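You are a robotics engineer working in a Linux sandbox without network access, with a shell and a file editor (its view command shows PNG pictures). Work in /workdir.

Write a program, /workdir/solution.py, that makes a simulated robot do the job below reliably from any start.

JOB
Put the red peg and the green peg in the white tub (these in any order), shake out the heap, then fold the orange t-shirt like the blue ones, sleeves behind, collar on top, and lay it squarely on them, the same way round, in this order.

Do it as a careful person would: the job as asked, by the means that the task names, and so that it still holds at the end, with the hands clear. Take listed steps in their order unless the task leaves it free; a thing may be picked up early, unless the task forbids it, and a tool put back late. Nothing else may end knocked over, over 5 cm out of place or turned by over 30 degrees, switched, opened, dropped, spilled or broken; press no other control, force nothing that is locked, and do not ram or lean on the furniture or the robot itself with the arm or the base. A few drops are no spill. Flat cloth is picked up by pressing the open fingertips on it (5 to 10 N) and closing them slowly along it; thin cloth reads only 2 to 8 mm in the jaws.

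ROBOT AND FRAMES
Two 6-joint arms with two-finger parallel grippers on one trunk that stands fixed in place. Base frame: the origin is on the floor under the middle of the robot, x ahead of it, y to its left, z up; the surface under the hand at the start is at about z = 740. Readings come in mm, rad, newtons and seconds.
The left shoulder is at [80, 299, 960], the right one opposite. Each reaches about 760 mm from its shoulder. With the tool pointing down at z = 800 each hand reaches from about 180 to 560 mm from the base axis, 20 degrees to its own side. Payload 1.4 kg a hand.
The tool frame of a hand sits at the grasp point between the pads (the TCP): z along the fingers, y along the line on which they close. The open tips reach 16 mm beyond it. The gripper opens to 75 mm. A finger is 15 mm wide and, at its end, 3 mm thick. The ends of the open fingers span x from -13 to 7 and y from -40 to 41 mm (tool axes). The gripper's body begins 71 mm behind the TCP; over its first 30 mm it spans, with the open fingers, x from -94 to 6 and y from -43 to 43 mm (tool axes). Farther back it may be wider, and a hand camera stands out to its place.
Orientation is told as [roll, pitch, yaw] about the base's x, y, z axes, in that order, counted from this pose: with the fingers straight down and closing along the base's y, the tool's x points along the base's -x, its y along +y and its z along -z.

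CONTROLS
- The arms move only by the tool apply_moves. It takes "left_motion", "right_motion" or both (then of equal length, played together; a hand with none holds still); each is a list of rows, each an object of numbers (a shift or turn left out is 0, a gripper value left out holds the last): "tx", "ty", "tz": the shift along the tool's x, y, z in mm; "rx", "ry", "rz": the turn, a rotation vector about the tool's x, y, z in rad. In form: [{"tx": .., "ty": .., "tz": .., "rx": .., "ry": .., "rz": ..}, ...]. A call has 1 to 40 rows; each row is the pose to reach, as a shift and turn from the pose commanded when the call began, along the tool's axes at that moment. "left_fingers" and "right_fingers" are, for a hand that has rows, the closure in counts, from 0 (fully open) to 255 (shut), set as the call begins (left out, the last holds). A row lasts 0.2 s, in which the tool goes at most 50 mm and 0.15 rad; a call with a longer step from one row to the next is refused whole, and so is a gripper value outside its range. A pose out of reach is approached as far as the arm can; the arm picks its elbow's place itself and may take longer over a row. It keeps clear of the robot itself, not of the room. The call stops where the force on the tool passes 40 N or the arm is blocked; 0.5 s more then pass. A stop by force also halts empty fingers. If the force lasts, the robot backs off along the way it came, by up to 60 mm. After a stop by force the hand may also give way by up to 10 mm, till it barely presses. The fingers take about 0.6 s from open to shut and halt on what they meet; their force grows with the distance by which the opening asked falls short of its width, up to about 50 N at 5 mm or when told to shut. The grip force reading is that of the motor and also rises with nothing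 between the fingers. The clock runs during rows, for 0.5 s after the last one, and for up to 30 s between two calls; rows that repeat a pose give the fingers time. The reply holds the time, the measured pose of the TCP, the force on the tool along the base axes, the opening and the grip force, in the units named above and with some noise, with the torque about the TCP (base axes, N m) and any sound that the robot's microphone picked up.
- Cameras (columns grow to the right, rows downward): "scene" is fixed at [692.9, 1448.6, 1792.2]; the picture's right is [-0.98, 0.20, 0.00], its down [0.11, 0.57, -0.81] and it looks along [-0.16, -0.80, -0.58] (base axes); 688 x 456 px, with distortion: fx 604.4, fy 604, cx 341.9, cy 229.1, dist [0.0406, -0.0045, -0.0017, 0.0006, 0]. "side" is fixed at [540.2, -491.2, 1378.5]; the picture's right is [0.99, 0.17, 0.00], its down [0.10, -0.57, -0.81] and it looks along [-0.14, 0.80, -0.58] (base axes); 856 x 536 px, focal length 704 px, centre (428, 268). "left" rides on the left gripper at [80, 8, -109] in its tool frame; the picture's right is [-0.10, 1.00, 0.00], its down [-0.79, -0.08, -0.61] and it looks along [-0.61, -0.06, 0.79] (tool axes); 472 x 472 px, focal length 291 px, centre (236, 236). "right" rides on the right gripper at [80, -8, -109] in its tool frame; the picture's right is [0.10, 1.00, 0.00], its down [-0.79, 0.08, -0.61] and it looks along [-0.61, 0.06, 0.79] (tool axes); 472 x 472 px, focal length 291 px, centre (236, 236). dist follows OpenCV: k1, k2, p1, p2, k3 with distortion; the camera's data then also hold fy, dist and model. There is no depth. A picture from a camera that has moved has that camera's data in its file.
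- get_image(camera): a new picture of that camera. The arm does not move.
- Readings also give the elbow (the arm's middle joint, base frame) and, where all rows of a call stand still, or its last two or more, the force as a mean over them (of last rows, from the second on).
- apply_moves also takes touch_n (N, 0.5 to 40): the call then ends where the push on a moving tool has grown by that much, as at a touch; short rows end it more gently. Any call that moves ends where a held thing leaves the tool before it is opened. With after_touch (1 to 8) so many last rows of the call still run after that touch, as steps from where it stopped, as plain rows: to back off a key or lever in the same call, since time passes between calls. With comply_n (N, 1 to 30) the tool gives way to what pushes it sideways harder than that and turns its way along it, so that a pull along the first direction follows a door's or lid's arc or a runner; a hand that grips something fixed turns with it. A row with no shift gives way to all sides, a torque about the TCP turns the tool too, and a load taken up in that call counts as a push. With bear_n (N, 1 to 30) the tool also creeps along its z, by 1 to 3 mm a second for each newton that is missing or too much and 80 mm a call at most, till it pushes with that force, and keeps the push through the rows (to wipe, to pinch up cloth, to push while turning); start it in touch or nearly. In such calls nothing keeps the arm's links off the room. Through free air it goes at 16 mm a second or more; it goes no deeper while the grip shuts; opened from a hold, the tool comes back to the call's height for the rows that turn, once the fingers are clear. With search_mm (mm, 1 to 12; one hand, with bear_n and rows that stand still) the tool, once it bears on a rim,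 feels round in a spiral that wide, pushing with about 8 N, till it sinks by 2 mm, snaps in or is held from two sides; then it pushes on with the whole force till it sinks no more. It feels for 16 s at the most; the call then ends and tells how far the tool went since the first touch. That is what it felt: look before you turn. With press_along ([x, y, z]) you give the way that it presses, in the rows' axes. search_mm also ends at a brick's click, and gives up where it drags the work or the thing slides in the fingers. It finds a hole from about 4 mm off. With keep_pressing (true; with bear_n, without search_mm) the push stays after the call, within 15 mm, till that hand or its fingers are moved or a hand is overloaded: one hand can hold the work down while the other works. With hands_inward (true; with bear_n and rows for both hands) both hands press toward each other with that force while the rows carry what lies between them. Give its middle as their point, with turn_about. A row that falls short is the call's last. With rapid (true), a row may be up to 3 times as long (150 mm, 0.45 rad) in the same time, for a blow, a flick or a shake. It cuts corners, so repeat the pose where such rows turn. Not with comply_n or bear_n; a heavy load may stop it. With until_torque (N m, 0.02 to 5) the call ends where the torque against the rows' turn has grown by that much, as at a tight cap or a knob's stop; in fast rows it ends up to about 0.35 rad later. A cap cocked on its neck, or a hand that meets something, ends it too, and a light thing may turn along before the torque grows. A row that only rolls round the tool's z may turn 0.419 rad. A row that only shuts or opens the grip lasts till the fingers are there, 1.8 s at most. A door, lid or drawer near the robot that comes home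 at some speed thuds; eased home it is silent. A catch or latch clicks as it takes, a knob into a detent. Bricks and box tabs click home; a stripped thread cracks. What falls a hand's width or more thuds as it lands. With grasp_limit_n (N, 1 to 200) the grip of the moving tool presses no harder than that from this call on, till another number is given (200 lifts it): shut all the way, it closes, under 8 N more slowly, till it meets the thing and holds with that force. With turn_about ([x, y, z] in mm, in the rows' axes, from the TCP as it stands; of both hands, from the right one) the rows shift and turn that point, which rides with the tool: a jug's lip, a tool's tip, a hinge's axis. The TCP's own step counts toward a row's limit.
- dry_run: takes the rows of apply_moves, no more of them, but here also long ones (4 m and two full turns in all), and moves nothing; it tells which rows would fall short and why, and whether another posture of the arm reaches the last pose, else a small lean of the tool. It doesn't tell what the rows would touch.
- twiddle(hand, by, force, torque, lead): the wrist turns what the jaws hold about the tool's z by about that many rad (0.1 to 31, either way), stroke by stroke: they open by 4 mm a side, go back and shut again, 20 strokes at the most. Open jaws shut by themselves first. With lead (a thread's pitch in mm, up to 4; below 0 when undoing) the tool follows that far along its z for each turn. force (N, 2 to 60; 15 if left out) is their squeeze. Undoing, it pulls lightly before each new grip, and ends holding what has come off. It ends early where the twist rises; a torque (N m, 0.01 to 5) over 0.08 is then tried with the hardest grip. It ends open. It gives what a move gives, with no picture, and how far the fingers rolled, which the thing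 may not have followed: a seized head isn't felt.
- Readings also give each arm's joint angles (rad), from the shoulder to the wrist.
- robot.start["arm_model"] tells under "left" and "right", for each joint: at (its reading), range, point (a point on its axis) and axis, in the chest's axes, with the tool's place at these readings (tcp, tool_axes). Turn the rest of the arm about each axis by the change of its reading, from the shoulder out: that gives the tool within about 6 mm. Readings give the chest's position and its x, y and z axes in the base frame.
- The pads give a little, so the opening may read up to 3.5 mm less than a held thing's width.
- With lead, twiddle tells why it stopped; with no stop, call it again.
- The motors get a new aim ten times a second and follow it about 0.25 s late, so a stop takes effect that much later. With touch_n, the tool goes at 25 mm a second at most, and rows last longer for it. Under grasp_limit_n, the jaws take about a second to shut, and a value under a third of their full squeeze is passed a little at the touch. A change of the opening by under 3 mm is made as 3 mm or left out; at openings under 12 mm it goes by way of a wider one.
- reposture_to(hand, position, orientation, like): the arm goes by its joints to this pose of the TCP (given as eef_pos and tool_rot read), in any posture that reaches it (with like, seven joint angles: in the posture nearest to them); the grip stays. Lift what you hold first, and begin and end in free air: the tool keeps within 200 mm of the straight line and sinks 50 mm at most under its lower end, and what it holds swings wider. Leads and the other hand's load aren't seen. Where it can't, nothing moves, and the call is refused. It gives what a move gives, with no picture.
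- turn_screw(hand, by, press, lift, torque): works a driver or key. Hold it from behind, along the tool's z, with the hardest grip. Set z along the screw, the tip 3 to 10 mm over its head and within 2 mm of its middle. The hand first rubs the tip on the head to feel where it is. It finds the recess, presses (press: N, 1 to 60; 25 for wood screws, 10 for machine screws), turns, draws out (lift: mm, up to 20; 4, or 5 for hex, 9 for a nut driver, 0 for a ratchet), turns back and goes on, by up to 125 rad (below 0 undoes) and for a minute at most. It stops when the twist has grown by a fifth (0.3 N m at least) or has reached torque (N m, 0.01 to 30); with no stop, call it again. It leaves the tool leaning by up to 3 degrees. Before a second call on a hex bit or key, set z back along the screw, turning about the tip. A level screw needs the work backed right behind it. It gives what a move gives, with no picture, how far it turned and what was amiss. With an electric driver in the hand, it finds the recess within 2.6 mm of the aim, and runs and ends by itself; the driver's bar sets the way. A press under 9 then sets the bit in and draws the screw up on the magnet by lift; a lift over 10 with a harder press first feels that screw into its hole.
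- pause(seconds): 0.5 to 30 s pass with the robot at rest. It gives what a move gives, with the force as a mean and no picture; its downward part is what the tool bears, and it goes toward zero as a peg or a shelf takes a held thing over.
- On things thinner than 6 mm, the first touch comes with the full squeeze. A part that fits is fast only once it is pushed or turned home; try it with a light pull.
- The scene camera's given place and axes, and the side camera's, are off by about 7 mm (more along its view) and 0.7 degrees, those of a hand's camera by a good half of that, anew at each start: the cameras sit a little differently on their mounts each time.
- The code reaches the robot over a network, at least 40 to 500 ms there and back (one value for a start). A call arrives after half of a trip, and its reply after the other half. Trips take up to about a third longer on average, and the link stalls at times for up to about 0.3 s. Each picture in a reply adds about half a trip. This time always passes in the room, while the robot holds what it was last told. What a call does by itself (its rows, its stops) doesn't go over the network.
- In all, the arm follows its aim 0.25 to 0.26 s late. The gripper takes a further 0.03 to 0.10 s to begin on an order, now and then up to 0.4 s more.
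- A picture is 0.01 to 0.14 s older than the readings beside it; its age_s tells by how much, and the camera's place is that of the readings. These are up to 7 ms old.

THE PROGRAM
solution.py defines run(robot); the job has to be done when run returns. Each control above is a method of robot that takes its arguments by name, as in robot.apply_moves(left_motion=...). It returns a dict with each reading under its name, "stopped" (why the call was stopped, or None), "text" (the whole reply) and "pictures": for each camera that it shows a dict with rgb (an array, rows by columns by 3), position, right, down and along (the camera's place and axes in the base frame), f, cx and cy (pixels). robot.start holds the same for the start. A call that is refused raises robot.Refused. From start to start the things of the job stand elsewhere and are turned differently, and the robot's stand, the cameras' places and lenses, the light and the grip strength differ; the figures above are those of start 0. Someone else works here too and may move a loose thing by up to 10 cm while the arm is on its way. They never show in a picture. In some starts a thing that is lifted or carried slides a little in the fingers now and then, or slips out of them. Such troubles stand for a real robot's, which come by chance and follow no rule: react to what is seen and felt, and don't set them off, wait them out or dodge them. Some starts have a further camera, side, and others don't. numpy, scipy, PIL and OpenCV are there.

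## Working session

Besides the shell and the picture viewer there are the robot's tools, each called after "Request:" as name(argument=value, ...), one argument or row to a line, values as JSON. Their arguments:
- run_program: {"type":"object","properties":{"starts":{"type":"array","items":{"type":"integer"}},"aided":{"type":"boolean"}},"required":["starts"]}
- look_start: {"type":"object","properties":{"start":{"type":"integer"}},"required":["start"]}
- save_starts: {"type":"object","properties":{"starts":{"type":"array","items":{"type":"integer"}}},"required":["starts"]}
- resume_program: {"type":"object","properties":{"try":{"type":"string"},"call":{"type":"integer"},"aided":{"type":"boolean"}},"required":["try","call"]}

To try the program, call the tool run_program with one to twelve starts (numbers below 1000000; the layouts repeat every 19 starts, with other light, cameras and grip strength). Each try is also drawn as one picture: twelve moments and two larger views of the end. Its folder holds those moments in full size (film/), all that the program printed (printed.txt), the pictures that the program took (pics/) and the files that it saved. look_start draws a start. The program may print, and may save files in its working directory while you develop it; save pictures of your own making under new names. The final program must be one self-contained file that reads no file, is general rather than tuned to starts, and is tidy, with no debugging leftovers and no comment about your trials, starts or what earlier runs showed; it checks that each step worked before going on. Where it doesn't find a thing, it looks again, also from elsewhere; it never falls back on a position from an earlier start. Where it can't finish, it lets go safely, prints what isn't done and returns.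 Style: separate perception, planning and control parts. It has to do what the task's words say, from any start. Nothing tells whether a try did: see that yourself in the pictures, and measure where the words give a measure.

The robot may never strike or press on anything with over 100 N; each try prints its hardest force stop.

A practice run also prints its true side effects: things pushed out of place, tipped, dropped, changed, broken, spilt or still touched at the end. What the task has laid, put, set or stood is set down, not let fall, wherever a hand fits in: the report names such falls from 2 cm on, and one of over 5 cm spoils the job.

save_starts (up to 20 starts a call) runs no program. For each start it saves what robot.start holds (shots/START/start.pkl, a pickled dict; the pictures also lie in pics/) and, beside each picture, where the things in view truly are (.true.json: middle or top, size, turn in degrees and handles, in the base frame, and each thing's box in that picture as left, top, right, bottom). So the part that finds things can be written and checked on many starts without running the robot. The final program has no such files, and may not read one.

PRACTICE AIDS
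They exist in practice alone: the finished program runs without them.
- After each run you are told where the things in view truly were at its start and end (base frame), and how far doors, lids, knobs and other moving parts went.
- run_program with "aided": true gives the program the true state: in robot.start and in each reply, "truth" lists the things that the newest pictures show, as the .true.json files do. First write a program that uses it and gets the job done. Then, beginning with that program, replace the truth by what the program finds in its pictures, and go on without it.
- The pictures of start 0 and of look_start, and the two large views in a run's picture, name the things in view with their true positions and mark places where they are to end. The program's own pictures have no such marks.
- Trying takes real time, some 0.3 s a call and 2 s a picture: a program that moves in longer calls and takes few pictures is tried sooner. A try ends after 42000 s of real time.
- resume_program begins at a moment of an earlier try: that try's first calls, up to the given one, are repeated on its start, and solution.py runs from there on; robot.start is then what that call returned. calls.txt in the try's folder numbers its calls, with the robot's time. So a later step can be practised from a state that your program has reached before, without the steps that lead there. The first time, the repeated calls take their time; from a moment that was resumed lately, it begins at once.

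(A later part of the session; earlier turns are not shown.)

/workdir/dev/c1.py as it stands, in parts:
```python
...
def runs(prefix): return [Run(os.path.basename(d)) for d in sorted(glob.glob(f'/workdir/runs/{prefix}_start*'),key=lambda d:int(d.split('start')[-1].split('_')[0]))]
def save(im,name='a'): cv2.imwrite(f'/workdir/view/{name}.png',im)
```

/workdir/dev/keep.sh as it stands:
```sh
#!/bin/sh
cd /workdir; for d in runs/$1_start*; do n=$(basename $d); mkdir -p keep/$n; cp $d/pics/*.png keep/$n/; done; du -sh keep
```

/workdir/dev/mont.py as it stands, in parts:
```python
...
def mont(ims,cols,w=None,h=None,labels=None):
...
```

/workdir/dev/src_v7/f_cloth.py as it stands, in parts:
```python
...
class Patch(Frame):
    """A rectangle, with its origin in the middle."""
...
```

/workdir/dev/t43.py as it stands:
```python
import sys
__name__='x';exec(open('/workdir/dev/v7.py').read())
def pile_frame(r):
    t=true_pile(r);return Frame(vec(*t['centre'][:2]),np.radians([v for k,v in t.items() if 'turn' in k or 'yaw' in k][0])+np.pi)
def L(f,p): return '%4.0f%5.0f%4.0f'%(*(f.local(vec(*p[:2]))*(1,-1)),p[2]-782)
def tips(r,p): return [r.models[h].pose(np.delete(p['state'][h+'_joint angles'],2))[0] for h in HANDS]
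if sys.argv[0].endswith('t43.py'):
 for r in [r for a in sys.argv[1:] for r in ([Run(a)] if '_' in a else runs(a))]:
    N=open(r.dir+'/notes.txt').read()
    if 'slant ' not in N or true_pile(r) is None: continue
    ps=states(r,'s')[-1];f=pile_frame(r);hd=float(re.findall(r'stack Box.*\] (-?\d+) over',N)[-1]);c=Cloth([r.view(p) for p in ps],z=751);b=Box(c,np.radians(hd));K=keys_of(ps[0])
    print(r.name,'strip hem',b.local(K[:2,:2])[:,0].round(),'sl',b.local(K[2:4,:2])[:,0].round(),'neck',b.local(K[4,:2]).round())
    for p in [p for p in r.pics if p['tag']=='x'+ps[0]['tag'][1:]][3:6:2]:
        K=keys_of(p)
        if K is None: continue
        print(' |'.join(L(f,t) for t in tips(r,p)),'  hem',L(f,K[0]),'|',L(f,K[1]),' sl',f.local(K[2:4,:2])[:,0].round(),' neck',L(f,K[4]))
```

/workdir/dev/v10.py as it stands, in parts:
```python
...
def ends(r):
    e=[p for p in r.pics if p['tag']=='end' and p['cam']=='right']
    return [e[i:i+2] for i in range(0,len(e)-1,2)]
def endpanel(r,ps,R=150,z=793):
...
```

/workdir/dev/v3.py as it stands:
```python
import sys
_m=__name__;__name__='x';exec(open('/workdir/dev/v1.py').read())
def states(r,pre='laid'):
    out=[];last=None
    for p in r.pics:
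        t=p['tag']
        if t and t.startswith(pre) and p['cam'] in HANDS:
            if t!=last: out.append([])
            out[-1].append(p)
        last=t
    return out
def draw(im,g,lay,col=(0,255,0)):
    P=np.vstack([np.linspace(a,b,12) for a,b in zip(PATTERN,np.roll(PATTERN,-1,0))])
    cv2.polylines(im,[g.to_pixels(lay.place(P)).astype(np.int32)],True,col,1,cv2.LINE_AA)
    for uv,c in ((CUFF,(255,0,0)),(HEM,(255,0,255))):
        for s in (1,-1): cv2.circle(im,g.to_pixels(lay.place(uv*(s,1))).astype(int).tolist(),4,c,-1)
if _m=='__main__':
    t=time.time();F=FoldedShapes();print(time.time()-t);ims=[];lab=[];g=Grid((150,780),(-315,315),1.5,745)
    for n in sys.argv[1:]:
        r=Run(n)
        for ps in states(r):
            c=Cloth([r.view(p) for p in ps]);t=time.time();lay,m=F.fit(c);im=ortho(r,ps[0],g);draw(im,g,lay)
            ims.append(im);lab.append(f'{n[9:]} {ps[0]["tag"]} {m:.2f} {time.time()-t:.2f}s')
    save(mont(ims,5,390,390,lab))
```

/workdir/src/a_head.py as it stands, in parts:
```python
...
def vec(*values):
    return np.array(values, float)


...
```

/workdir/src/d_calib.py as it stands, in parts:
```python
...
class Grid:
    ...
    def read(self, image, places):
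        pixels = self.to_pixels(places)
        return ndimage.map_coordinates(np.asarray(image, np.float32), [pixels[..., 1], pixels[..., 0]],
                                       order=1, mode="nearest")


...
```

Request:
run_program(
  starts=[133,134,135,136,137,138,140,143,144,145,148,151],
  aided=false,
)

```text
start 133: the program ran to its end; ended at 449 s after 175 calls; force stops 0; side effects: none; picture: runs/041_start133/film.png
truly, at the start (base frame, mm): red peg middle [489.0, 261.0, 748.0], turned -97.0 degrees; peg tub top [537.0, 406.0, 744.0], turned -81.0 degrees; green peg middle [546.0, 273.0, 748.0], turned -96.0 degrees; orange t-shirt middle [582.0, -11.0, 767.0], its own corners (two of the hem, then the upper outer ends) [[598.0, -42.0, 745.0], [603.0, -15.0, 741.0], [671.0, 49.0, 741.0], [486.0, -34.0, 742.0]], the middle of its top edge [570.0, 34.0, 743.0], 22% lying open; white tub middle [537.0, 406.0, 763.0], turned -81.0 degrees
truly, at the end (base frame, mm): red peg middle [536.0, 425.0, 752.0], turned -174.0 degrees; peg tub top [537.0, 406.0, 744.0], turned -81.0 degrees; green peg middle [536.0, 394.0, 752.0], turned 10.0 degrees; orange t-shirt middle [504.0, -384.0, 795.0], its own corners (two of the hem, then the upper outer ends) [[568.0, -336.0, 786.0], [576.0, -418.0, 789.0], [525.0, -329.0, 806.0], [563.0, -332.0, 791.0]], the middle of its top edge [611.0, -332.0, 784.0], 27% lying open
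Done.

start 134: the program ran to its end; ended at 1338 s after 525 calls; force stops 0; side effects: none; picture: runs/041_start134/film.png
truly, at the start (base frame, mm): red peg middle [465.0, 284.0, 748.0], turned -111.0 degrees; peg tub top [515.0, 426.0, 744.0], turned -75.0 degrees; green peg middle [572.0, 292.0, 748.0], turned -123.0 degrees; orange t-shirt middle [598.0, -9.0, 769.0], its own corners (two of the hem, then the upper outer ends) [[635.0, -25.0, 741.0], [584.0, -28.0, 741.0], [483.0, -28.0, 741.0], [639.0, 50.0, 741.0]], the middle of its top edge [576.0, -17.0, 789.0], 20% lying open; white tub middle [515.0, 426.0, 763.0], turned -75.0 degrees; brown carton back wall middle [425.0, 34.0, 675.0], turned to 89.8 degrees (shut 90.0, open 0.0)
truly, at the end (base frame, mm): red peg middle [508.0, 444.0, 752.0], turned -159.0 degrees; peg tub top [515.0, 427.0, 744.0], turned -75.0 degrees; green peg middle [520.0, 412.0, 752.0], turned -163.0 degrees; orange t-shirt middle [495.0, -379.0, 794.0], its own corners (two of the hem, then the upper outer ends) [[591.0, -367.0, 784.0], [557.0, -446.0, 786.0], [565.0, -339.0, 799.0], [529.0, -382.0, 787.0]], the middle of its top edge [601.0, -440.0, 782.0], 28% lying open
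truly, parts that move: brown carton back wall turns from 90 (shut) to 0 (open) degrees: 89.8 at the start, 89.8 to 89.8 on the way, 89.8 at the end
Done.

start 135: the program ran to its end; ended at 1116 s after 383 calls; force stops 0; side effects: none; picture: runs/041_start135/film.png
truly, at the start (base frame, mm): red peg middle [479.0, 268.0, 748.0], turned -103.0 degrees; peg tub top [539.0, 408.0, 744.0], turned -84.0 degrees; green peg middle [537.0, 265.0, 748.0], turned -89.0 degrees; orange t-shirt middle [572.0, -11.0, 769.0], its own corners (two of the hem, then the upper outer ends) [[535.0, 5.0, 741.0], [586.0, 8.0, 741.0], [687.0, 8.0, 741.0], [531.0, -70.0, 741.0]], the middle of its top edge [594.0, -3.0, 789.0], 20% lying open; white tub middle [539.0, 408.0, 763.0], turned -84.0 degrees
truly, at the end (base frame, mm): red peg middle [535.0, 428.0, 752.0], turned -166.0 degrees; peg tub top [538.0, 408.0, 744.0], turned -83.0 degrees; green peg middle [542.0, 398.0, 752.0], turned -168.0 degrees; orange t-shirt middle [463.0, -399.0, 795.0], its own corners (two of the hem, then the upper outer ends) [[487.0, -347.0, 783.0], [550.0, -400.0, 786.0], [488.0, -355.0, 787.0], [545.0, -394.0, 792.0]], the middle of its top edge [573.0, -352.0, 780.0], 28% lying open
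Done.

start 136: the program ran to its end; ended at 491 s after 214 calls; force stops 0; side effects: none; picture: runs/041_start136/film.png
truly, at the start (base frame, mm): red peg middle [504.0, 269.0, 748.0], turned -95.0 degrees; peg tub top [525.0, 423.0, 744.0], turned -68.0 degrees; green peg middle [572.0, 278.0, 748.0], turned -69.0 degrees; orange t-shirt middle [572.0, -1.0, 770.0], its own corners (two of the hem, then the upper outer ends) [[580.0, -72.0, 742.0], [574.0, -17.0, 741.0], [674.0, 35.0, 741.0], [497.0, -61.0, 741.0]], the middle of its top edge [599.0, 84.0, 745.0], 20% lying open; white tub middle [525.0, 423.0, 763.0], turned -68.0 degrees
truly, at the end (base frame, mm): red peg middle [524.0, 452.0, 752.0], turned -157.0 degrees; peg tub top [529.0, 428.0, 744.0], turned -71.0 degrees; green peg middle [530.0, 418.0, 752.0], turned -168.0 degrees; orange t-shirt middle [476.0, -412.0, 794.0], its own corners (two of the hem, then the upper outer ends) [[529.0, -344.0, 792.0], [594.0, -439.0, 788.0], [515.0, -374.0, 789.0], [539.0, -446.0, 797.0]], the middle of its top edge [588.0, -386.0, 783.0], 27% lying open
Done.

start 137: the program ran to its end; ended at 256 s after 112 calls; force stops 0; side effects: none; picture: runs/041_start137/film.png
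truly, at the start (base frame, mm): red peg middle [479.0, 275.0, 748.0], turned -105.0 degrees; peg tub top [507.0, 416.0, 744.0], turned -59.0 degrees; green peg middle [548.0, 275.0, 748.0], turned -57.0 degrees; orange t-shirt middle [598.0, -9.0, 769.0], its own corners (two of the hem, then the upper outer ends) [[635.0, -25.0, 741.0], [584.0, -28.0, 741.0], [483.0, -28.0, 741.0], [639.0, 50.0, 741.0]], the middle of its top edge [576.0, -17.0, 789.0], 20% lying open; white tub middle [507.0, 416.0, 763.0], turned -59.0 degrees; folded blue t-shirt middle [464.0, -374.0, 771.0], turned -103.0 degrees
truly, at the end (base frame, mm): red peg middle [508.0, 441.0, 752.0], turned -168.0 degrees; peg tub top [512.0, 422.0, 744.0], turned -54.0 degrees; green peg middle [512.0, 409.0, 752.0], turned 19.0 degrees; orange t-shirt middle [468.0, -382.0, 793.0], its own corners (two of the hem, then the upper outer ends) [[577.0, -370.0, 786.0], [533.0, -467.0, 787.0], [544.0, -369.0, 799.0], [509.0, -423.0, 796.0]], the middle of its top edge [569.0, -414.0, 783.0], 28% lying open
Done.

start 138: the program ran to its end; ended at 939 s after 367 calls; force stops 0; side effects: none; picture: runs/041_start138/film.png
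truly, at the start (base frame, mm): red peg middle [486.0, 298.0, 748.0], turned -76.0 degrees; peg tub top [520.0, 434.0, 744.0], turned -95.0 degrees; green peg middle [558.0, 270.0, 748.0], turned -116.0 degrees; orange t-shirt middle [588.0, -9.0, 767.0], its own corners (two of the hem, then the upper outer ends) [[572.0, 22.0, 745.0], [567.0, -5.0, 741.0], [499.0, -69.0, 741.0], [684.0, 14.0, 742.0]], the middle of its top edge [600.0, -54.0, 743.0], 22% lying open; white tub middle [520.0, 434.0, 763.0], turned -95.0 degrees
truly, at the end (base frame, mm): red peg middle [509.0, 454.0, 752.0], turned 21.0 degrees; peg tub top [521.0, 435.0, 744.0], turned -94.0 degrees; green peg middle [515.0, 424.0, 752.0], turned 14.0 degrees; orange t-shirt middle [488.0, -379.0, 795.0], its own corners (two of the hem, then the upper outer ends) [[549.0, -319.0, 794.0], [578.0, -384.0, 796.0], [547.0, -333.0, 799.0], [543.0, -351.0, 794.0]], the middle of its top edge [590.0, -324.0, 779.0], 30% lying open
Done.

start 140: the program ran to its end; ended at 362 s after 153 calls; force stops 0; side effects: none; picture: runs/041_start140/film.png
truly, at the start (base frame, mm): red peg middle [514.0, 251.0, 748.0], turned -89.0 degrees; peg tub top [509.0, 434.0, 744.0], turned -78.0 degrees; green peg middle [578.0, 283.0, 748.0], turned -80.0 degrees; orange t-shirt middle [598.0, -19.0, 770.0], its own corners (two of the hem, then the upper outer ends) [[590.0, 52.0, 742.0], [596.0, -3.0, 741.0], [496.0, -55.0, 741.0], [673.0, 41.0, 741.0]], the middle of its top edge [571.0, -104.0, 745.0], 20% lying open; white tub middle [509.0, 434.0, 763.0], turned -78.0 degrees
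truly, at the end (base frame, mm): red peg middle [504.0, 462.0, 752.0], turned 19.0 degrees; peg tub top [511.0, 443.0, 744.0], turned -76.0 degrees; green peg middle [508.0, 432.0, 752.0], turned -164.0 degrees; orange t-shirt middle [492.0, -367.0, 794.0], its own corners (two of the hem, then the upper outer ends) [[574.0, -337.0, 793.0], [540.0, -435.0, 790.0], [579.0, -392.0, 783.0], [529.0, -379.0, 787.0]], the middle of its top edge [608.0, -387.0, 776.0], 30% lying open
Done.

start 143: the program ran to its end; ended at 545 s after 211 calls; force stops 0; side effects: none; picture: runs/041_start143/film.png
truly, at the start (base frame, mm): red peg middle [502.0, 283.0, 748.0], turned -92.0 degrees; peg tub top [487.0, 412.0, 744.0], turned -92.0 degrees; green peg middle [578.0, 281.0, 748.0], turned -105.0 degrees; orange t-shirt middle [598.0, -19.0, 770.0], its own corners (two of the hem, then the upper outer ends) [[590.0, 52.0, 742.0], [596.0, -3.0, 741.0], [496.0, -55.0, 741.0], [673.0, 41.0, 741.0]], the middle of its top edge [571.0, -104.0, 745.0], 20% lying open; white tub middle [487.0, 412.0, 763.0], turned -92.0 degrees; folded blue t-shirt middle [475.0, -374.0, 771.0], turned -94.0 degrees
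truly, at the end (base frame, mm): red peg middle [491.0, 435.0, 752.0], turned 19.0 degrees; peg tub top [504.0, 414.0, 744.0], turned -95.0 degrees; green peg middle [507.0, 402.0, 752.0], turned 14.0 degrees; orange t-shirt middle [475.0, -375.0, 794.0], its own corners (two of the hem, then the upper outer ends) [[566.0, -349.0, 800.0], [545.0, -434.0, 791.0], [513.0, -351.0, 796.0], [535.0, -399.0, 796.0]], the middle of its top edge [590.0, -384.0, 778.0], 29% lying open
Done.

start 144: the program ran to its end; ended at 316 s after 134 calls; force stops 0; side effects: none; picture: runs/041_start144/film.png
truly, at the start (base frame, mm): red peg middle [496.0, 209.0, 748.0], turned -77.0 degrees; peg tub top [515.0, 356.0, 744.0], turned -100.0 degrees; green peg middle [584.0, 219.0, 748.0], turned -87.0 degrees; orange t-shirt middle [588.0, -59.0, 767.0], its own corners (two of the hem, then the upper outer ends) [[572.0, -28.0, 745.0], [567.0, -55.0, 741.0], [499.0, -119.0, 741.0], [684.0, -36.0, 742.0]], the middle of its top edge [600.0, -104.0, 743.0], 22% lying open; white tub middle [515.0, 356.0, 763.0], turned -100.0 degrees; brown carton back wall middle [425.0, -16.0, 675.0], turned to 89.8 degrees (shut 90.0, open 0.0); checked towel middle [737.0, 251.0, 765.0], its own corners [[777.0, 342.0, 741.0], [727.0, 242.0, 741.0], [696.0, 149.0, 741.0], [822.0, 278.0, 741.0]], 23% lying open
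truly, at the end (base frame, mm): red peg middle [512.0, 380.0, 752.0], turned 14.0 degrees; peg tub top [518.0, 359.0, 744.0], turned -99.0 degrees; green peg middle [517.0, 349.0, 752.0], turned -174.0 degrees; orange t-shirt middle [475.0, -421.0, 795.0], its own corners (two of the hem, then the upper outer ends) [[549.0, -332.0, 783.0], [563.0, -464.0, 788.0], [510.0, -377.0, 804.0], [530.0, -399.0, 791.0]], the middle of its top edge [587.0, -391.0, 783.0], 28% lying open
truly, parts that move: brown carton back wall turns from 90 (shut) to 0 (open) degrees: 89.8 at the start, 89.8 to 89.8 on the way, 89.8 at the end
Done.

start 145: the program ran to its end; ended at 1044 s after 380 calls; force stops 0; side effects: none; picture: runs/041_start145/film.png
truly, at the start (base frame, mm): red peg middle [469.0, 265.0, 748.0], turned -109.0 degrees; peg tub top [533.0, 414.0, 744.0], turned -75.0 degrees; green peg middle [571.0, 254.0, 748.0], turned -70.0 degrees; orange t-shirt middle [582.0, -11.0, 767.0], its own corners (two of the hem, then the upper outer ends) [[598.0, -42.0, 745.0], [603.0, -15.0, 741.0], [671.0, 49.0, 741.0], [486.0, -34.0, 742.0]], the middle of its top edge [570.0, 34.0, 743.0], 22% lying open; white tub middle [533.0, 414.0, 763.0], turned -75.0 degrees
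truly, at the end (base frame, mm): red peg middle [539.0, 438.0, 752.0], turned -177.0 degrees; peg tub top [536.0, 415.0, 744.0], turned -74.0 degrees; green peg middle [543.0, 402.0, 752.0], turned -166.0 degrees; orange t-shirt middle [475.0, 18.0, 748.0], its own corners (two of the hem, then the upper outer ends) [[351.0, 221.0, 742.0], [283.0, 126.0, 742.0], [595.0, -10.0, 747.0], [502.0, -97.0, 741.0]], the middle of its top edge [625.0, -106.0, 742.0], 51% lying open
Not done: folding the t-shirt onto the pile (the t-shirt did not come to lie flat).

start 148: the program ran to its end; ended at 591 s after 256 calls; force stops 0; side effects: none; picture: runs/041_start148/film.png
truly, at the start (base frame, mm): red peg middle [508.0, 320.0, 748.0], turned -87.0 degrees; peg tub top [486.0, 467.0, 744.0], turned -117.0 degrees; green peg middle [576.0, 317.0, 748.0], turned -100.0 degrees; orange t-shirt middle [598.0, 41.0, 769.0], its own corners (two of the hem, then the upper outer ends) [[635.0, 25.0, 741.0], [584.0, 22.0, 741.0], [483.0, 22.0, 741.0], [639.0, 100.0, 741.0]], the middle of its top edge [576.0, 33.0, 789.0], 20% lying open; white tub middle [486.0, 467.0, 763.0], turned -117.0 degrees; folded blue t-shirt middle [462.0, -321.0, 771.0], turned -105.0 degrees; folded blue t-shirt middle [469.0, -332.0, 750.0], turned -107.0 degrees
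truly, at the end (base frame, mm): red peg middle [479.0, 482.0, 752.0], turned 18.0 degrees; peg tub top [486.0, 468.0, 744.0], turned -117.0 degrees; green peg middle [491.0, 457.0, 752.0], turned 16.0 degrees; orange t-shirt middle [463.0, -323.0, 794.0], its own corners (two of the hem, then the upper outer ends) [[581.0, -294.0, 791.0], [532.0, -384.0, 788.0], [539.0, -303.0, 798.0], [504.0, -338.0, 786.0]], the middle of its top edge [571.0, -348.0, 783.0], 27% lying open
Done.

start 151: the program ran to its end; ended at 882 s after 354 calls; force stops 0; side effects: none; picture: runs/041_start151/film.png
truly, at the start (base frame, mm): red peg middle [488.0, 308.0, 748.0], turned -76.0 degrees; peg tub top [492.0, 474.0, 744.0], turned -82.0 degrees; green peg middle [565.0, 319.0, 748.0], turned -105.0 degrees; orange t-shirt middle [582.0, 39.0, 767.0], its own corners (two of the hem, then the upper outer ends) [[598.0, 8.0, 745.0], [603.0, 35.0, 741.0], [671.0, 99.0, 741.0], [486.0, 16.0, 742.0]], the middle of its top edge [570.0, 84.0, 743.0], 22% lying open; white tub middle [492.0, 474.0, 763.0], turned -82.0 degrees
truly, at the end (base frame, mm): red peg middle [481.0, 496.0, 752.0], turned 29.0 degrees; peg tub top [493.0, 479.0, 744.0], turned -80.0 degrees; green peg middle [500.0, 467.0, 752.0], turned 22.0 degrees; orange t-shirt middle [459.0, -354.0, 794.0], its own corners (two of the hem, then the upper outer ends) [[547.0, -379.0, 793.0], [500.0, -449.0, 796.0], [528.0, -325.0, 800.0], [493.0, -388.0, 791.0]], the middle of its top edge [567.0, -391.0, 782.0], 27% lying open
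Done.
```

```bash
cd /workdir && dev/keep.sh 041; for d in runs/041_*; do echo $d $(tail -1 $d/notes.txt | cut -c1-20); grep -E "END|TROUBLE|STOP|REFUSED" $d/notes.txt | cut -c1-130; done; grep -v pinched runs/041_start145/notes.txt | grep -v "lay {" | cut -c1-120
```

```text
1.2G	keep
runs/041_start133 [175 449s 68m] END e
[106 241s 27m] END e0.65 s0.45 o0.41 c0.75 m0.90 f0.43 h0.32
[125 287s 40m] TROUBLE pinch the cloth is not between the fingers 3.1 0.0
[175 449s 68m] END e0.21 s0.24 o0.25 c0.61 m0.24 f0.38 h0.26
runs/041_start134 [525 1337s 167m] END
[115 227s 30m] END e0.81 s0.52 o0.27 c0.74 m0.24 f0.44 h0.50
[177 403s 63m] END e0.81 s0.29 o0.26 c0.83 m0.24 f0.39 h0.61
[273 656s 96m] END e0.74 s0.39 o0.33 c1.19 m0.60 f0.41 h0.65
[337 830s 116m] END e0.78 s0.26 o0.39 c1.03 m0.42 f0.43 h0.66
[356 873s 121m] TROUBLE pinch the cloth is not between the fingers 0.0 2.2
[440 1108s 147m] END e0.51 s0.35 o0.26 c0.72 m1.26 f0.41 h0.47
[459 1151s 152m] TROUBLE pinch the cloth is not between the fingers 0.0 2.1
[525 1337s 167m] END e0.71 s0.36 o0.29 c0.65 m0.72 f0.43 h0.40
runs/041_start135 [383 1116s 134m] END
[59 97s 3m] TROUBLE pinch the cloth is not between the fingers 74.7 0.9
[289 823s 100m] END e0.74 s0.33 o0.36 c0.81 m0.30 f0.39 h0.35
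[383 1116s 134m] END e0.22 s0.17 o0.28 c0.54 m0.72 f0.38 h0.39
runs/041_start136 [214 491s 75m] END e
[111 216s 27m] TROUBLE pinch the cloth is not between the fingers 0.0 1.3
[214 491s 75m] END e0.21 s0.16 o0.32 c0.53 m0.54 f0.37 h0.57
runs/041_start137 [112 256s 33m] END e
[112 256s 33m] END e0.53 s0.27 o0.42 c0.62 m0.06 f0.38 h0.40
runs/041_start138 [367 939s 126m] END
[189 451s 68m] END e0.53 s0.19 o0.23 c0.95 m0.42 f0.37 h0.69
[291 727s 102m] END e0.36 s0.55 o0.56 c0.84 m0.48 f0.37 h0.73
[367 939s 126m] END e0.30 s0.55 o0.25 c0.70 m0.06 f0.39 h0.53
runs/041_start140 [153 362s 47m] END e
[153 362s 47m] END e0.64 s0.47 o0.40 c0.68 m0.24 f0.39 h0.44
runs/041_start143 [211 545s 83m] END e
[143 344s 48m] END e0.50 s0.85 o0.48 c1.07 m1.32 f0.38 h0.68
[211 545s 83m] END e0.45 s0.39 o0.33 c0.68 m0.18 f0.39 h0.30
runs/041_start144 [134 316s 42m] END e
[68 115s 9m] TROUBLE pinch the cloth is not between the fingers 0.0 3.0
[134 316s 42m] END e0.45 s0.22 o0.33 c0.64 m0.36 f0.39 h0.25
runs/041_start145 [375 1029s 123m] put
[109 250s 30m] END e0.50 s0.05 o0.33 c1.00 m0.66 f0.40 h0.52
runs/041_start148 [256 591s 92m] END e
[116 232s 30m] END e0.82 s1.50 o0.62 c1.19 m1.26 f0.66 h0.73
[194 436s 69m] END e0.89 s1.13 o0.67 c0.99 m0.24 f0.39 h0.57
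[256 591s 92m] END e0.28 s0.06 o0.47 c0.67 m0.30 f0.36 h0.54
runs/041_start151 [354 882s 120m] END
[105 211s 25m] END e0.51 s0.49 o0.16 c0.39 m0.78 f0.40 h0.42
[159 356s 53m] END e0.48 s0.37 o0.25 c0.76 m0.96 f0.40 h0.40
[178 399s 65m] TROUBLE pinch the cloth is not between the fingers 0.0 2.2
[260 626s 93m] END e0.81 s0.24 o0.37 c0.61 m0.60 f0.40 h0.44
[354 882s 120m] END e0.37 s0.38 o0.23 c0.52 m0.42 f0.38 h0.47
[53 80s 2m] Box([ 482. -400.] [188. 231.] -7)
[56 84s 2m] S1 Cloth(307 sun)
[56 84s 2m] shake_out Cloth(307 sun)
[68 116s 8m] S2 Cloth(896)
[68 116s 8m] lay_again Cloth(896) Lay([227. 202.] -156 m0.09)
[76 141s 10m] S3 Cloth(1363 sun)
[76 141s 10m] tuck_sides Cloth(1363 sun) Frame([407. 166.] -176)
[83 168s 13m] Box([ 481. -400.] [188. 229.] -7)
[86 172s 14m] S4 Cloth(691 sun)
[88 186s 15m] stack Box([472. -25.] [165. 428.] 40 over 15 fill 0.98)
[109 250s 30m] END e0.50 s0.05 o0.33 c1.00 m0.66 f0.40 h0.52
[114 257s 30m] S5 Cloth(341 sun)
[114 257s 30m] shake_out Cloth(341 sun)
[126 288s 41m] S6 Cloth(701)
[126 288s 41m] lay_again Cloth(701) Lay([ 422. -234.] 41 m0.12)
[134 313s 44m] S7 Cloth(1093 sun)
[134 313s 44m] lay_again Cloth(1093 sun) Lay([ 627. -104.] 72 m0.13)
[142 337s 47m] S8 Cloth(1320 sun)
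[142 337s 47m] tuck_sides Cloth(1320 sun) Frame([458. 150.] 174)
[149 363s 50m] Box([ 482. -400.] [189. 229.] -6)
[152 367s 50m] S9 Cloth(665 sun)
[152 367s 50m] lay_again Cloth(665 sun) Lay([578. 177.] 137 m0.66)
[160 390s 54m] S10 Cloth(759 sun)
[160 390s 54m] lay_again Cloth(759 sun) Lay([227. 204.] -160 m0.22)
[168 414s 58m] S11 Cloth(856)
[168 414s 58m] lay_again Cloth(856) Lay([469.  99.] 136 m0.10)
[176 435s 63m] S12 Cloth(952 sun)
[176 435s 63m] lay_again Cloth(952 sun) Lay([385. 164.] 178 m0.40)
[184 457s 67m] S13 Cloth(838)
[184 457s 67m] lay_again Cloth(838) Lay([513. 111.] 131 m0.14)
[192 478s 70m] S14 Cloth(1092 sun)
[192 478s 70m] lay_again Cloth(1092 sun) Lay([493. 145.] 154 m0.22)
[200 503s 73m] S15 Cloth(1057)
[200 503s 73m] lay_again Cloth(1057) Lay([448. 251.] 173 m0.20)
[208 527s 76m] S16 Cloth(1073 sun)
[208 527s 76m] lay_again Cloth(1073 sun) Lay([477. 185.] 170 m0.27)
[216 550s 79m] S17 Cloth(888)
[216 550s 79m] lay_again Cloth(888) Lay([509. 112.] 130 m0.11)
[224 570s 82m] S18 Cloth(1156 sun)
[224 570s 82m] lay_again Cloth(1156 sun) Lay([477. 175.] 165 m0.23)
[232 590s 84m] S19 Cloth(1208)
[232 590s 84m] lay_again Cloth(1208) Lay([442. 197.] 176 m0.11)
[240 615s 87m] S20 Cloth(1228 sun)
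[240 615s 87m] lay_again Cloth(1228 sun) Lay([434. 190.] 178 m0.18)
[248 640s 89m] S21 Cloth(1217)
[248 640s 89m] lay_again Cloth(1217) Lay([431. 192.] -180 m0.10)
[256 666s 91m] S22 Cloth(1012 sun)
[256 666s 91m] lay_again Cloth(1012 sun) Lay([357. 183.] -170 m0.25)
[264 689s 93m] S23 Cloth(816 sun)
[264 689s 93m] lay_again Cloth(816 sun) Lay([100. -73.] -84 m0.17)
[272 714s 94m] S24 Cloth(942 sun)
[272 714s 94m] lay_again Cloth(942 sun) Lay([681. -16.] 83 m0.33)
[280 738s 96m] S25 Cloth(788 sun)
[280 738s 96m] lay_again Cloth(788 sun) Lay([245. 217.] -164 m0.21)
[288 762s 97m] S26 Cloth(725 sun)
[288 762s 97m] lay_again Cloth(725 sun) Lay([482.  86.] 126 m0.33)
[296 786s 100m] S27 Cloth(914)
[296 786s 100m] lay_again Cloth(914) Lay([306. 197.] -170 m0.10)
[304 810s 102m] S28 Cloth(1246 sun)
[304 810s 102m] lay_again Cloth(1246 sun) Lay([453. 173.] 172 m0.17)
[312 834s 104m] S29 Cloth(1155)
[312 834s 104m] lay_again Cloth(1155) Lay([410. 223.] -174 m0.11)
[320 858s 106m] S30 Cloth(1194 sun)
[320 858s 106m] lay_again Cloth(1194 sun) Lay([423. 186.] -180 m0.18)
[328 882s 109m] S31 Cloth(1014)
[328 882s 109m] lay_again Cloth(1014) Lay([183.  64.] -78 m0.32)
[336 907s 111m] S32 Cloth(786)
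[336 907s 111m] lay_again Cloth(786) Lay([ 471. -149.] 54 m0.11)
[344 930s 113m] S33 Cloth(1197)
[344 930s 113m] lay_again Cloth(1197) Lay([ 416. -244.] 4 m0.09)
[352 953s 116m] S34 Cloth(1277 sun)
[352 953s 116m] lay_again Cloth(1277 sun) Lay([ 395. -238.] 0 m0.10)
[360 978s 118m] S35 Cloth(1388)
[360 978s 118m] lay_again Cloth(1388) Lay([ 429. -253.] 0 m0.12)
[368 1002s 120m] S36 Cloth(1402 sun)
[368 1002s 120m] tuck_sides Cloth(1402 sun) Frame([ 420. -246.] -2)
[375 1029s 123m] Box([ 481. -400.] [188. 229.] -7)
[375 1029s 123m] put_down
```

```bash
cd /workdir && cat dev/v4.py | cut -c1-230; cat > dev/v16.py <<'E'
# unaided: final overhead pictures in the pile frame that the program measured, with the true end marks from the report
import sys
_m16=__name__;__name__='y';exec(open('/workdir/dev/v10.py').read())
def own_pile(r):
    l=[l for l in open(r.dir+'/notes.txt') if '] Box' in l][-1];v=list(map(float,re.findall(r'-?[\d.]+',l.split('Box')[1])[:5]))
    return Patch(vec(*v[:2]),np.radians(v[4]+90),vec(*v[2:4]))
pile_frame=own_pile
if _m16=='__main__':
    ims=[];lab=[]
    for r in runs(sys.argv[1]):
        E=ends(r)
        for i,ps in enumerate(E):
            if sys.argv[2:] or i==len(E)-1: ims.append(endpanel(r,ps));lab.append(f'{r.name[9:]}.{i}')
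    save(mont(ims,7,235,235,lab) if sys.argv[2:] else mont(ims,6,280,280,lab))
E
python3 dev/v16.py 041; ls runs/041_start145
```

```text
import sys,os
_mm=__name__;__name__='x';exec(open('/workdir/dev/v3.py').read())
F=FoldedShapes()
def panel(r,ps,g,fit=True):
    c=Cloth([r.view(p) for p in ps]);lay=F.fit(c);k=int(ps[0]['tag'][1:])
    V=[r.view(p) for p in ps[:2]];im=ortho(r,ps[0],g);im2=ortho(r,ps[1],g);m=V[0].sample(~V[0].hidden,g.points)<0.9;im[m]=im2[m]
    if fit and lay.misfit<0.4: 
        P=lay.place(np.vstack([np.linspace(a,b,12) for a,b in zip(PATTERN,np.roll(PATTERN,-1,0))]));b=lay.beyond(P);P=P-2*np.minimum(b,0)[:,None]*toward(lay.crease.heading)
        cv2.polylines(im,[g.to_pixels(P).astype(np.int32)],True,(0,255,0) if lay.misfit<0.25 else (0,120,0),1,cv2.LINE_AA)
    for h,p,j,n in r.kept.get('pinch',[]):
        if n==k: cv2.line(im,g.to_pixels(p-22*j).astype(int).tolist(),g.to_pixels(p+22*j).astype(int).tolist(),(255,255,0) if h=='left' else (255,0,0),2)
    if c.print_place is not None: cv2.circle(im,g.to_pixels(c.print_place).astype(int).tolist(),3,(255,0,255),-1)
    return im,f'{r.name[9:]} s{k} m{lay.misfit:.2f} a{c.area/100:.0f}'
if _mm=='__main__':
    g=Grid((170,770),(-290,310),2.4,745);ims=[];lab=[];cols=int(os.environ.get("COLS",6))
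    for n in sys.argv[2:]:
        r=Run(sys.argv[1]+'_start'+n);S=states(r,'s')[1:]+[]
        for ps in S:
            a,b=panel(r,ps,g);ims.append(a);lab.append(b)
    save(mont(ims,cols,245,245,lab))
calls.txt
film
film.png
log2.pkl
notes.txt
pics
printed.txt
solution.py
```

View /workdir/view/a.png

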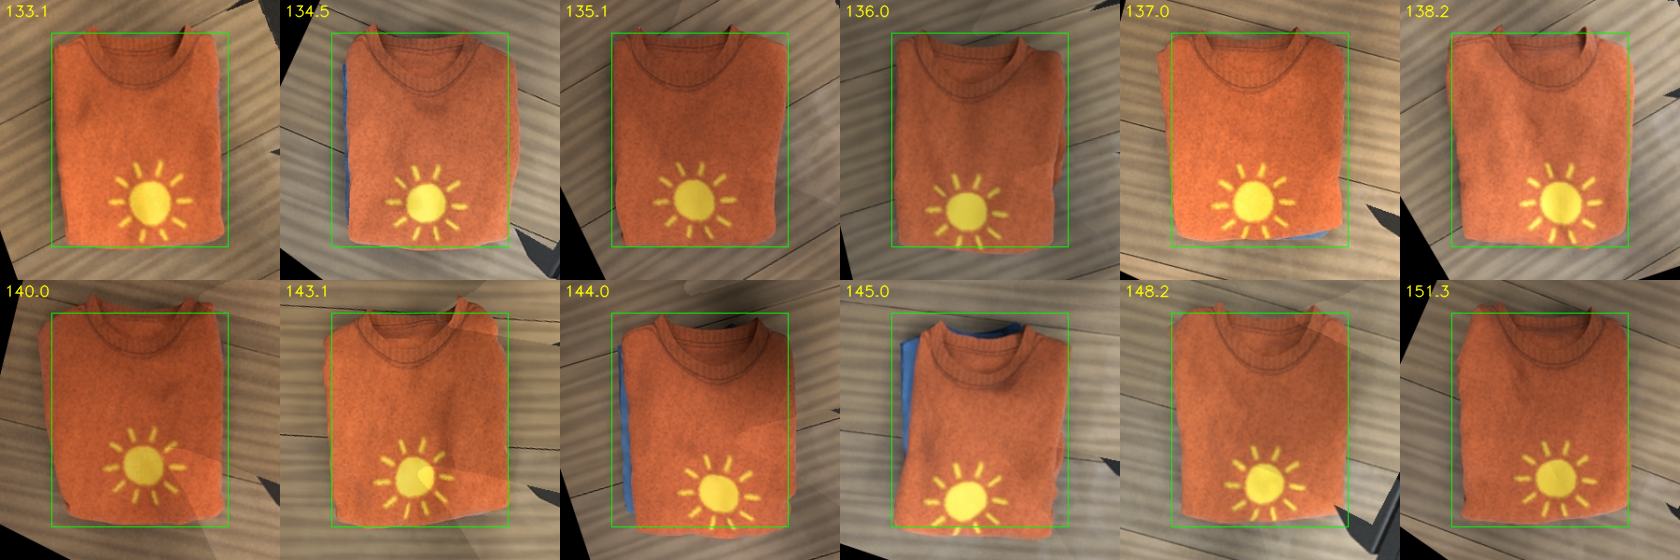

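```bash
cd /workdir && COLS=8 python3 dev/v4.py 041 145
```

```text
(no output)
```

View /workdir/view/a.png

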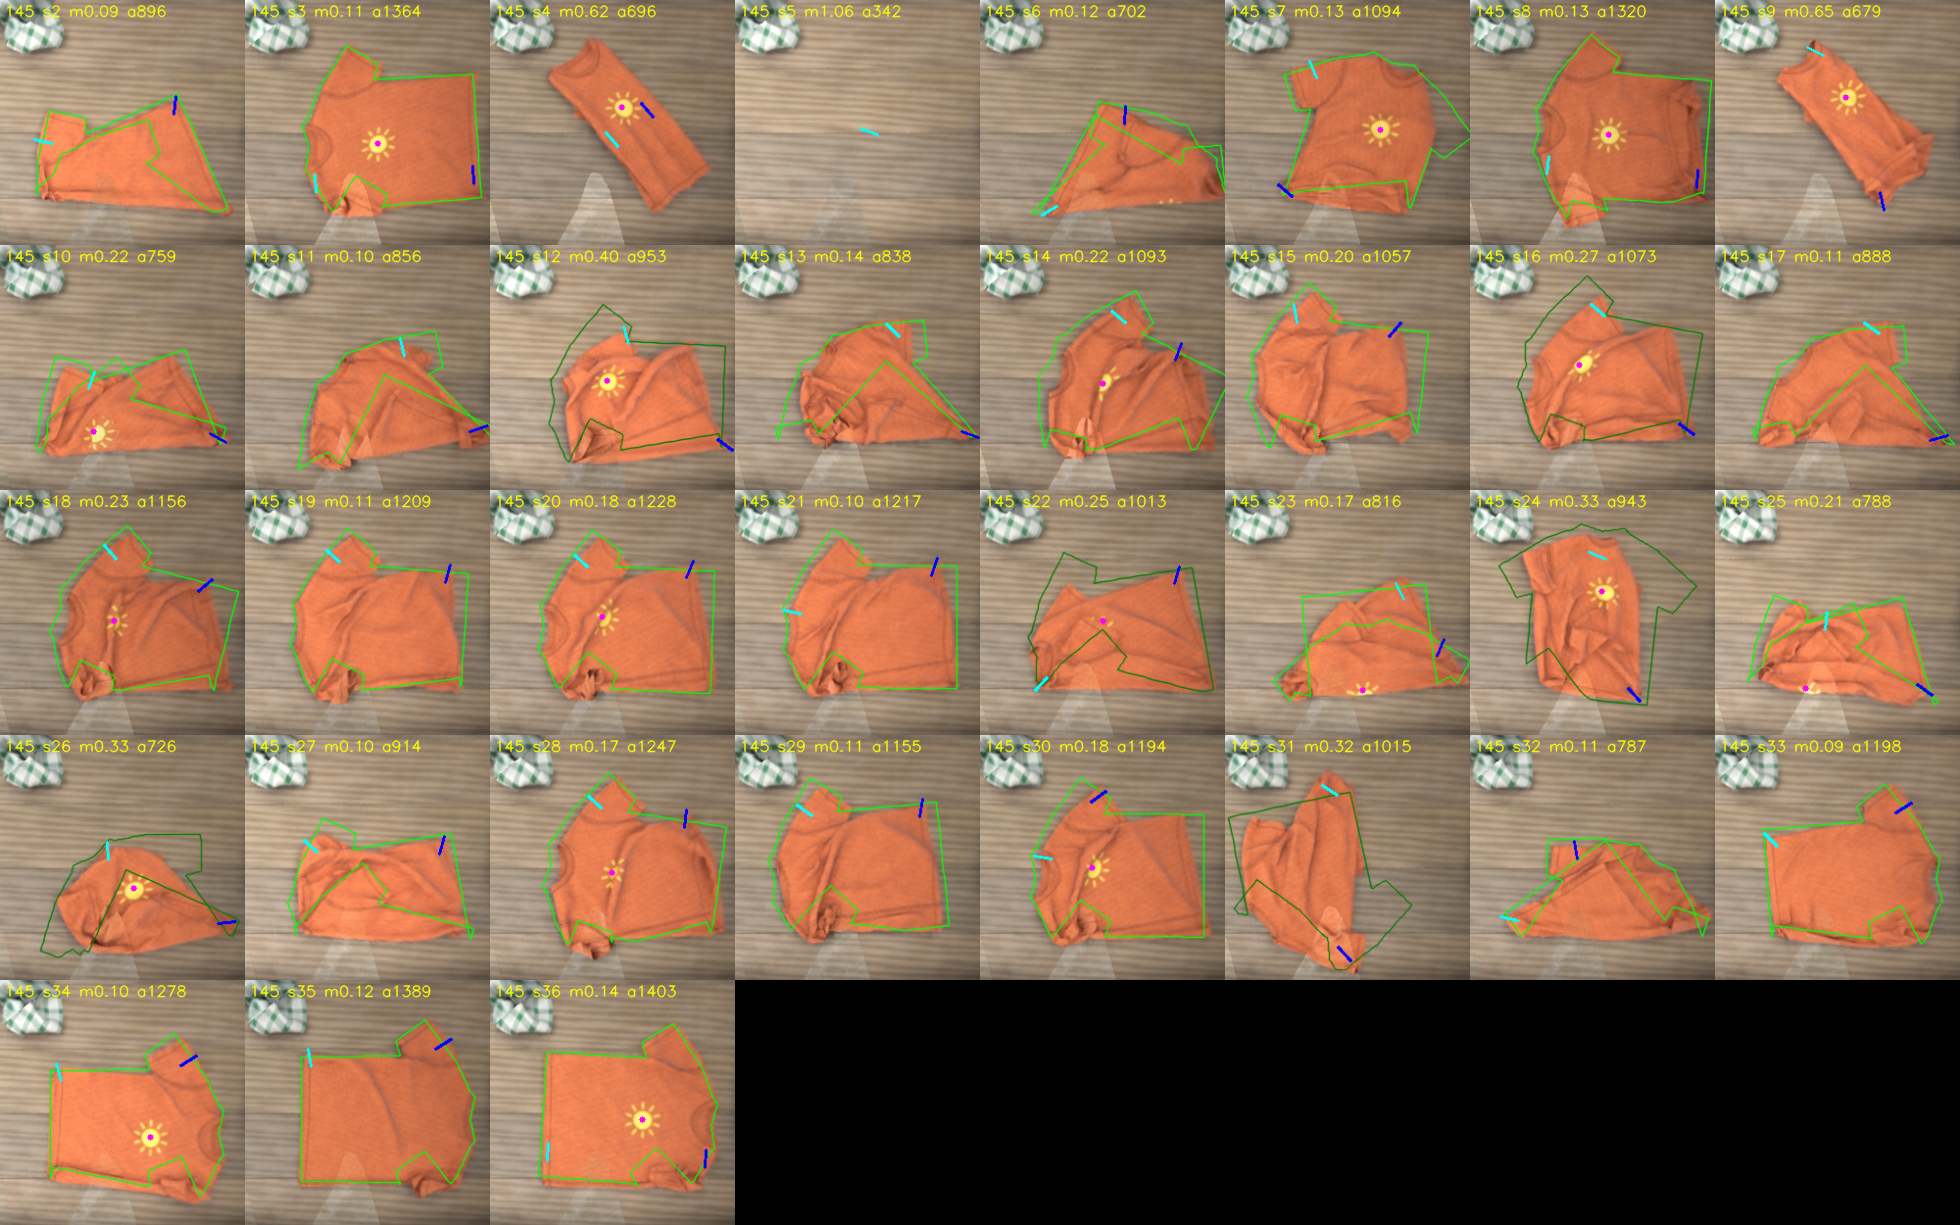

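```bash
cd /workdir && COLS=8 python3 dev/v4.py 041 135
```

```text
(no output)
```

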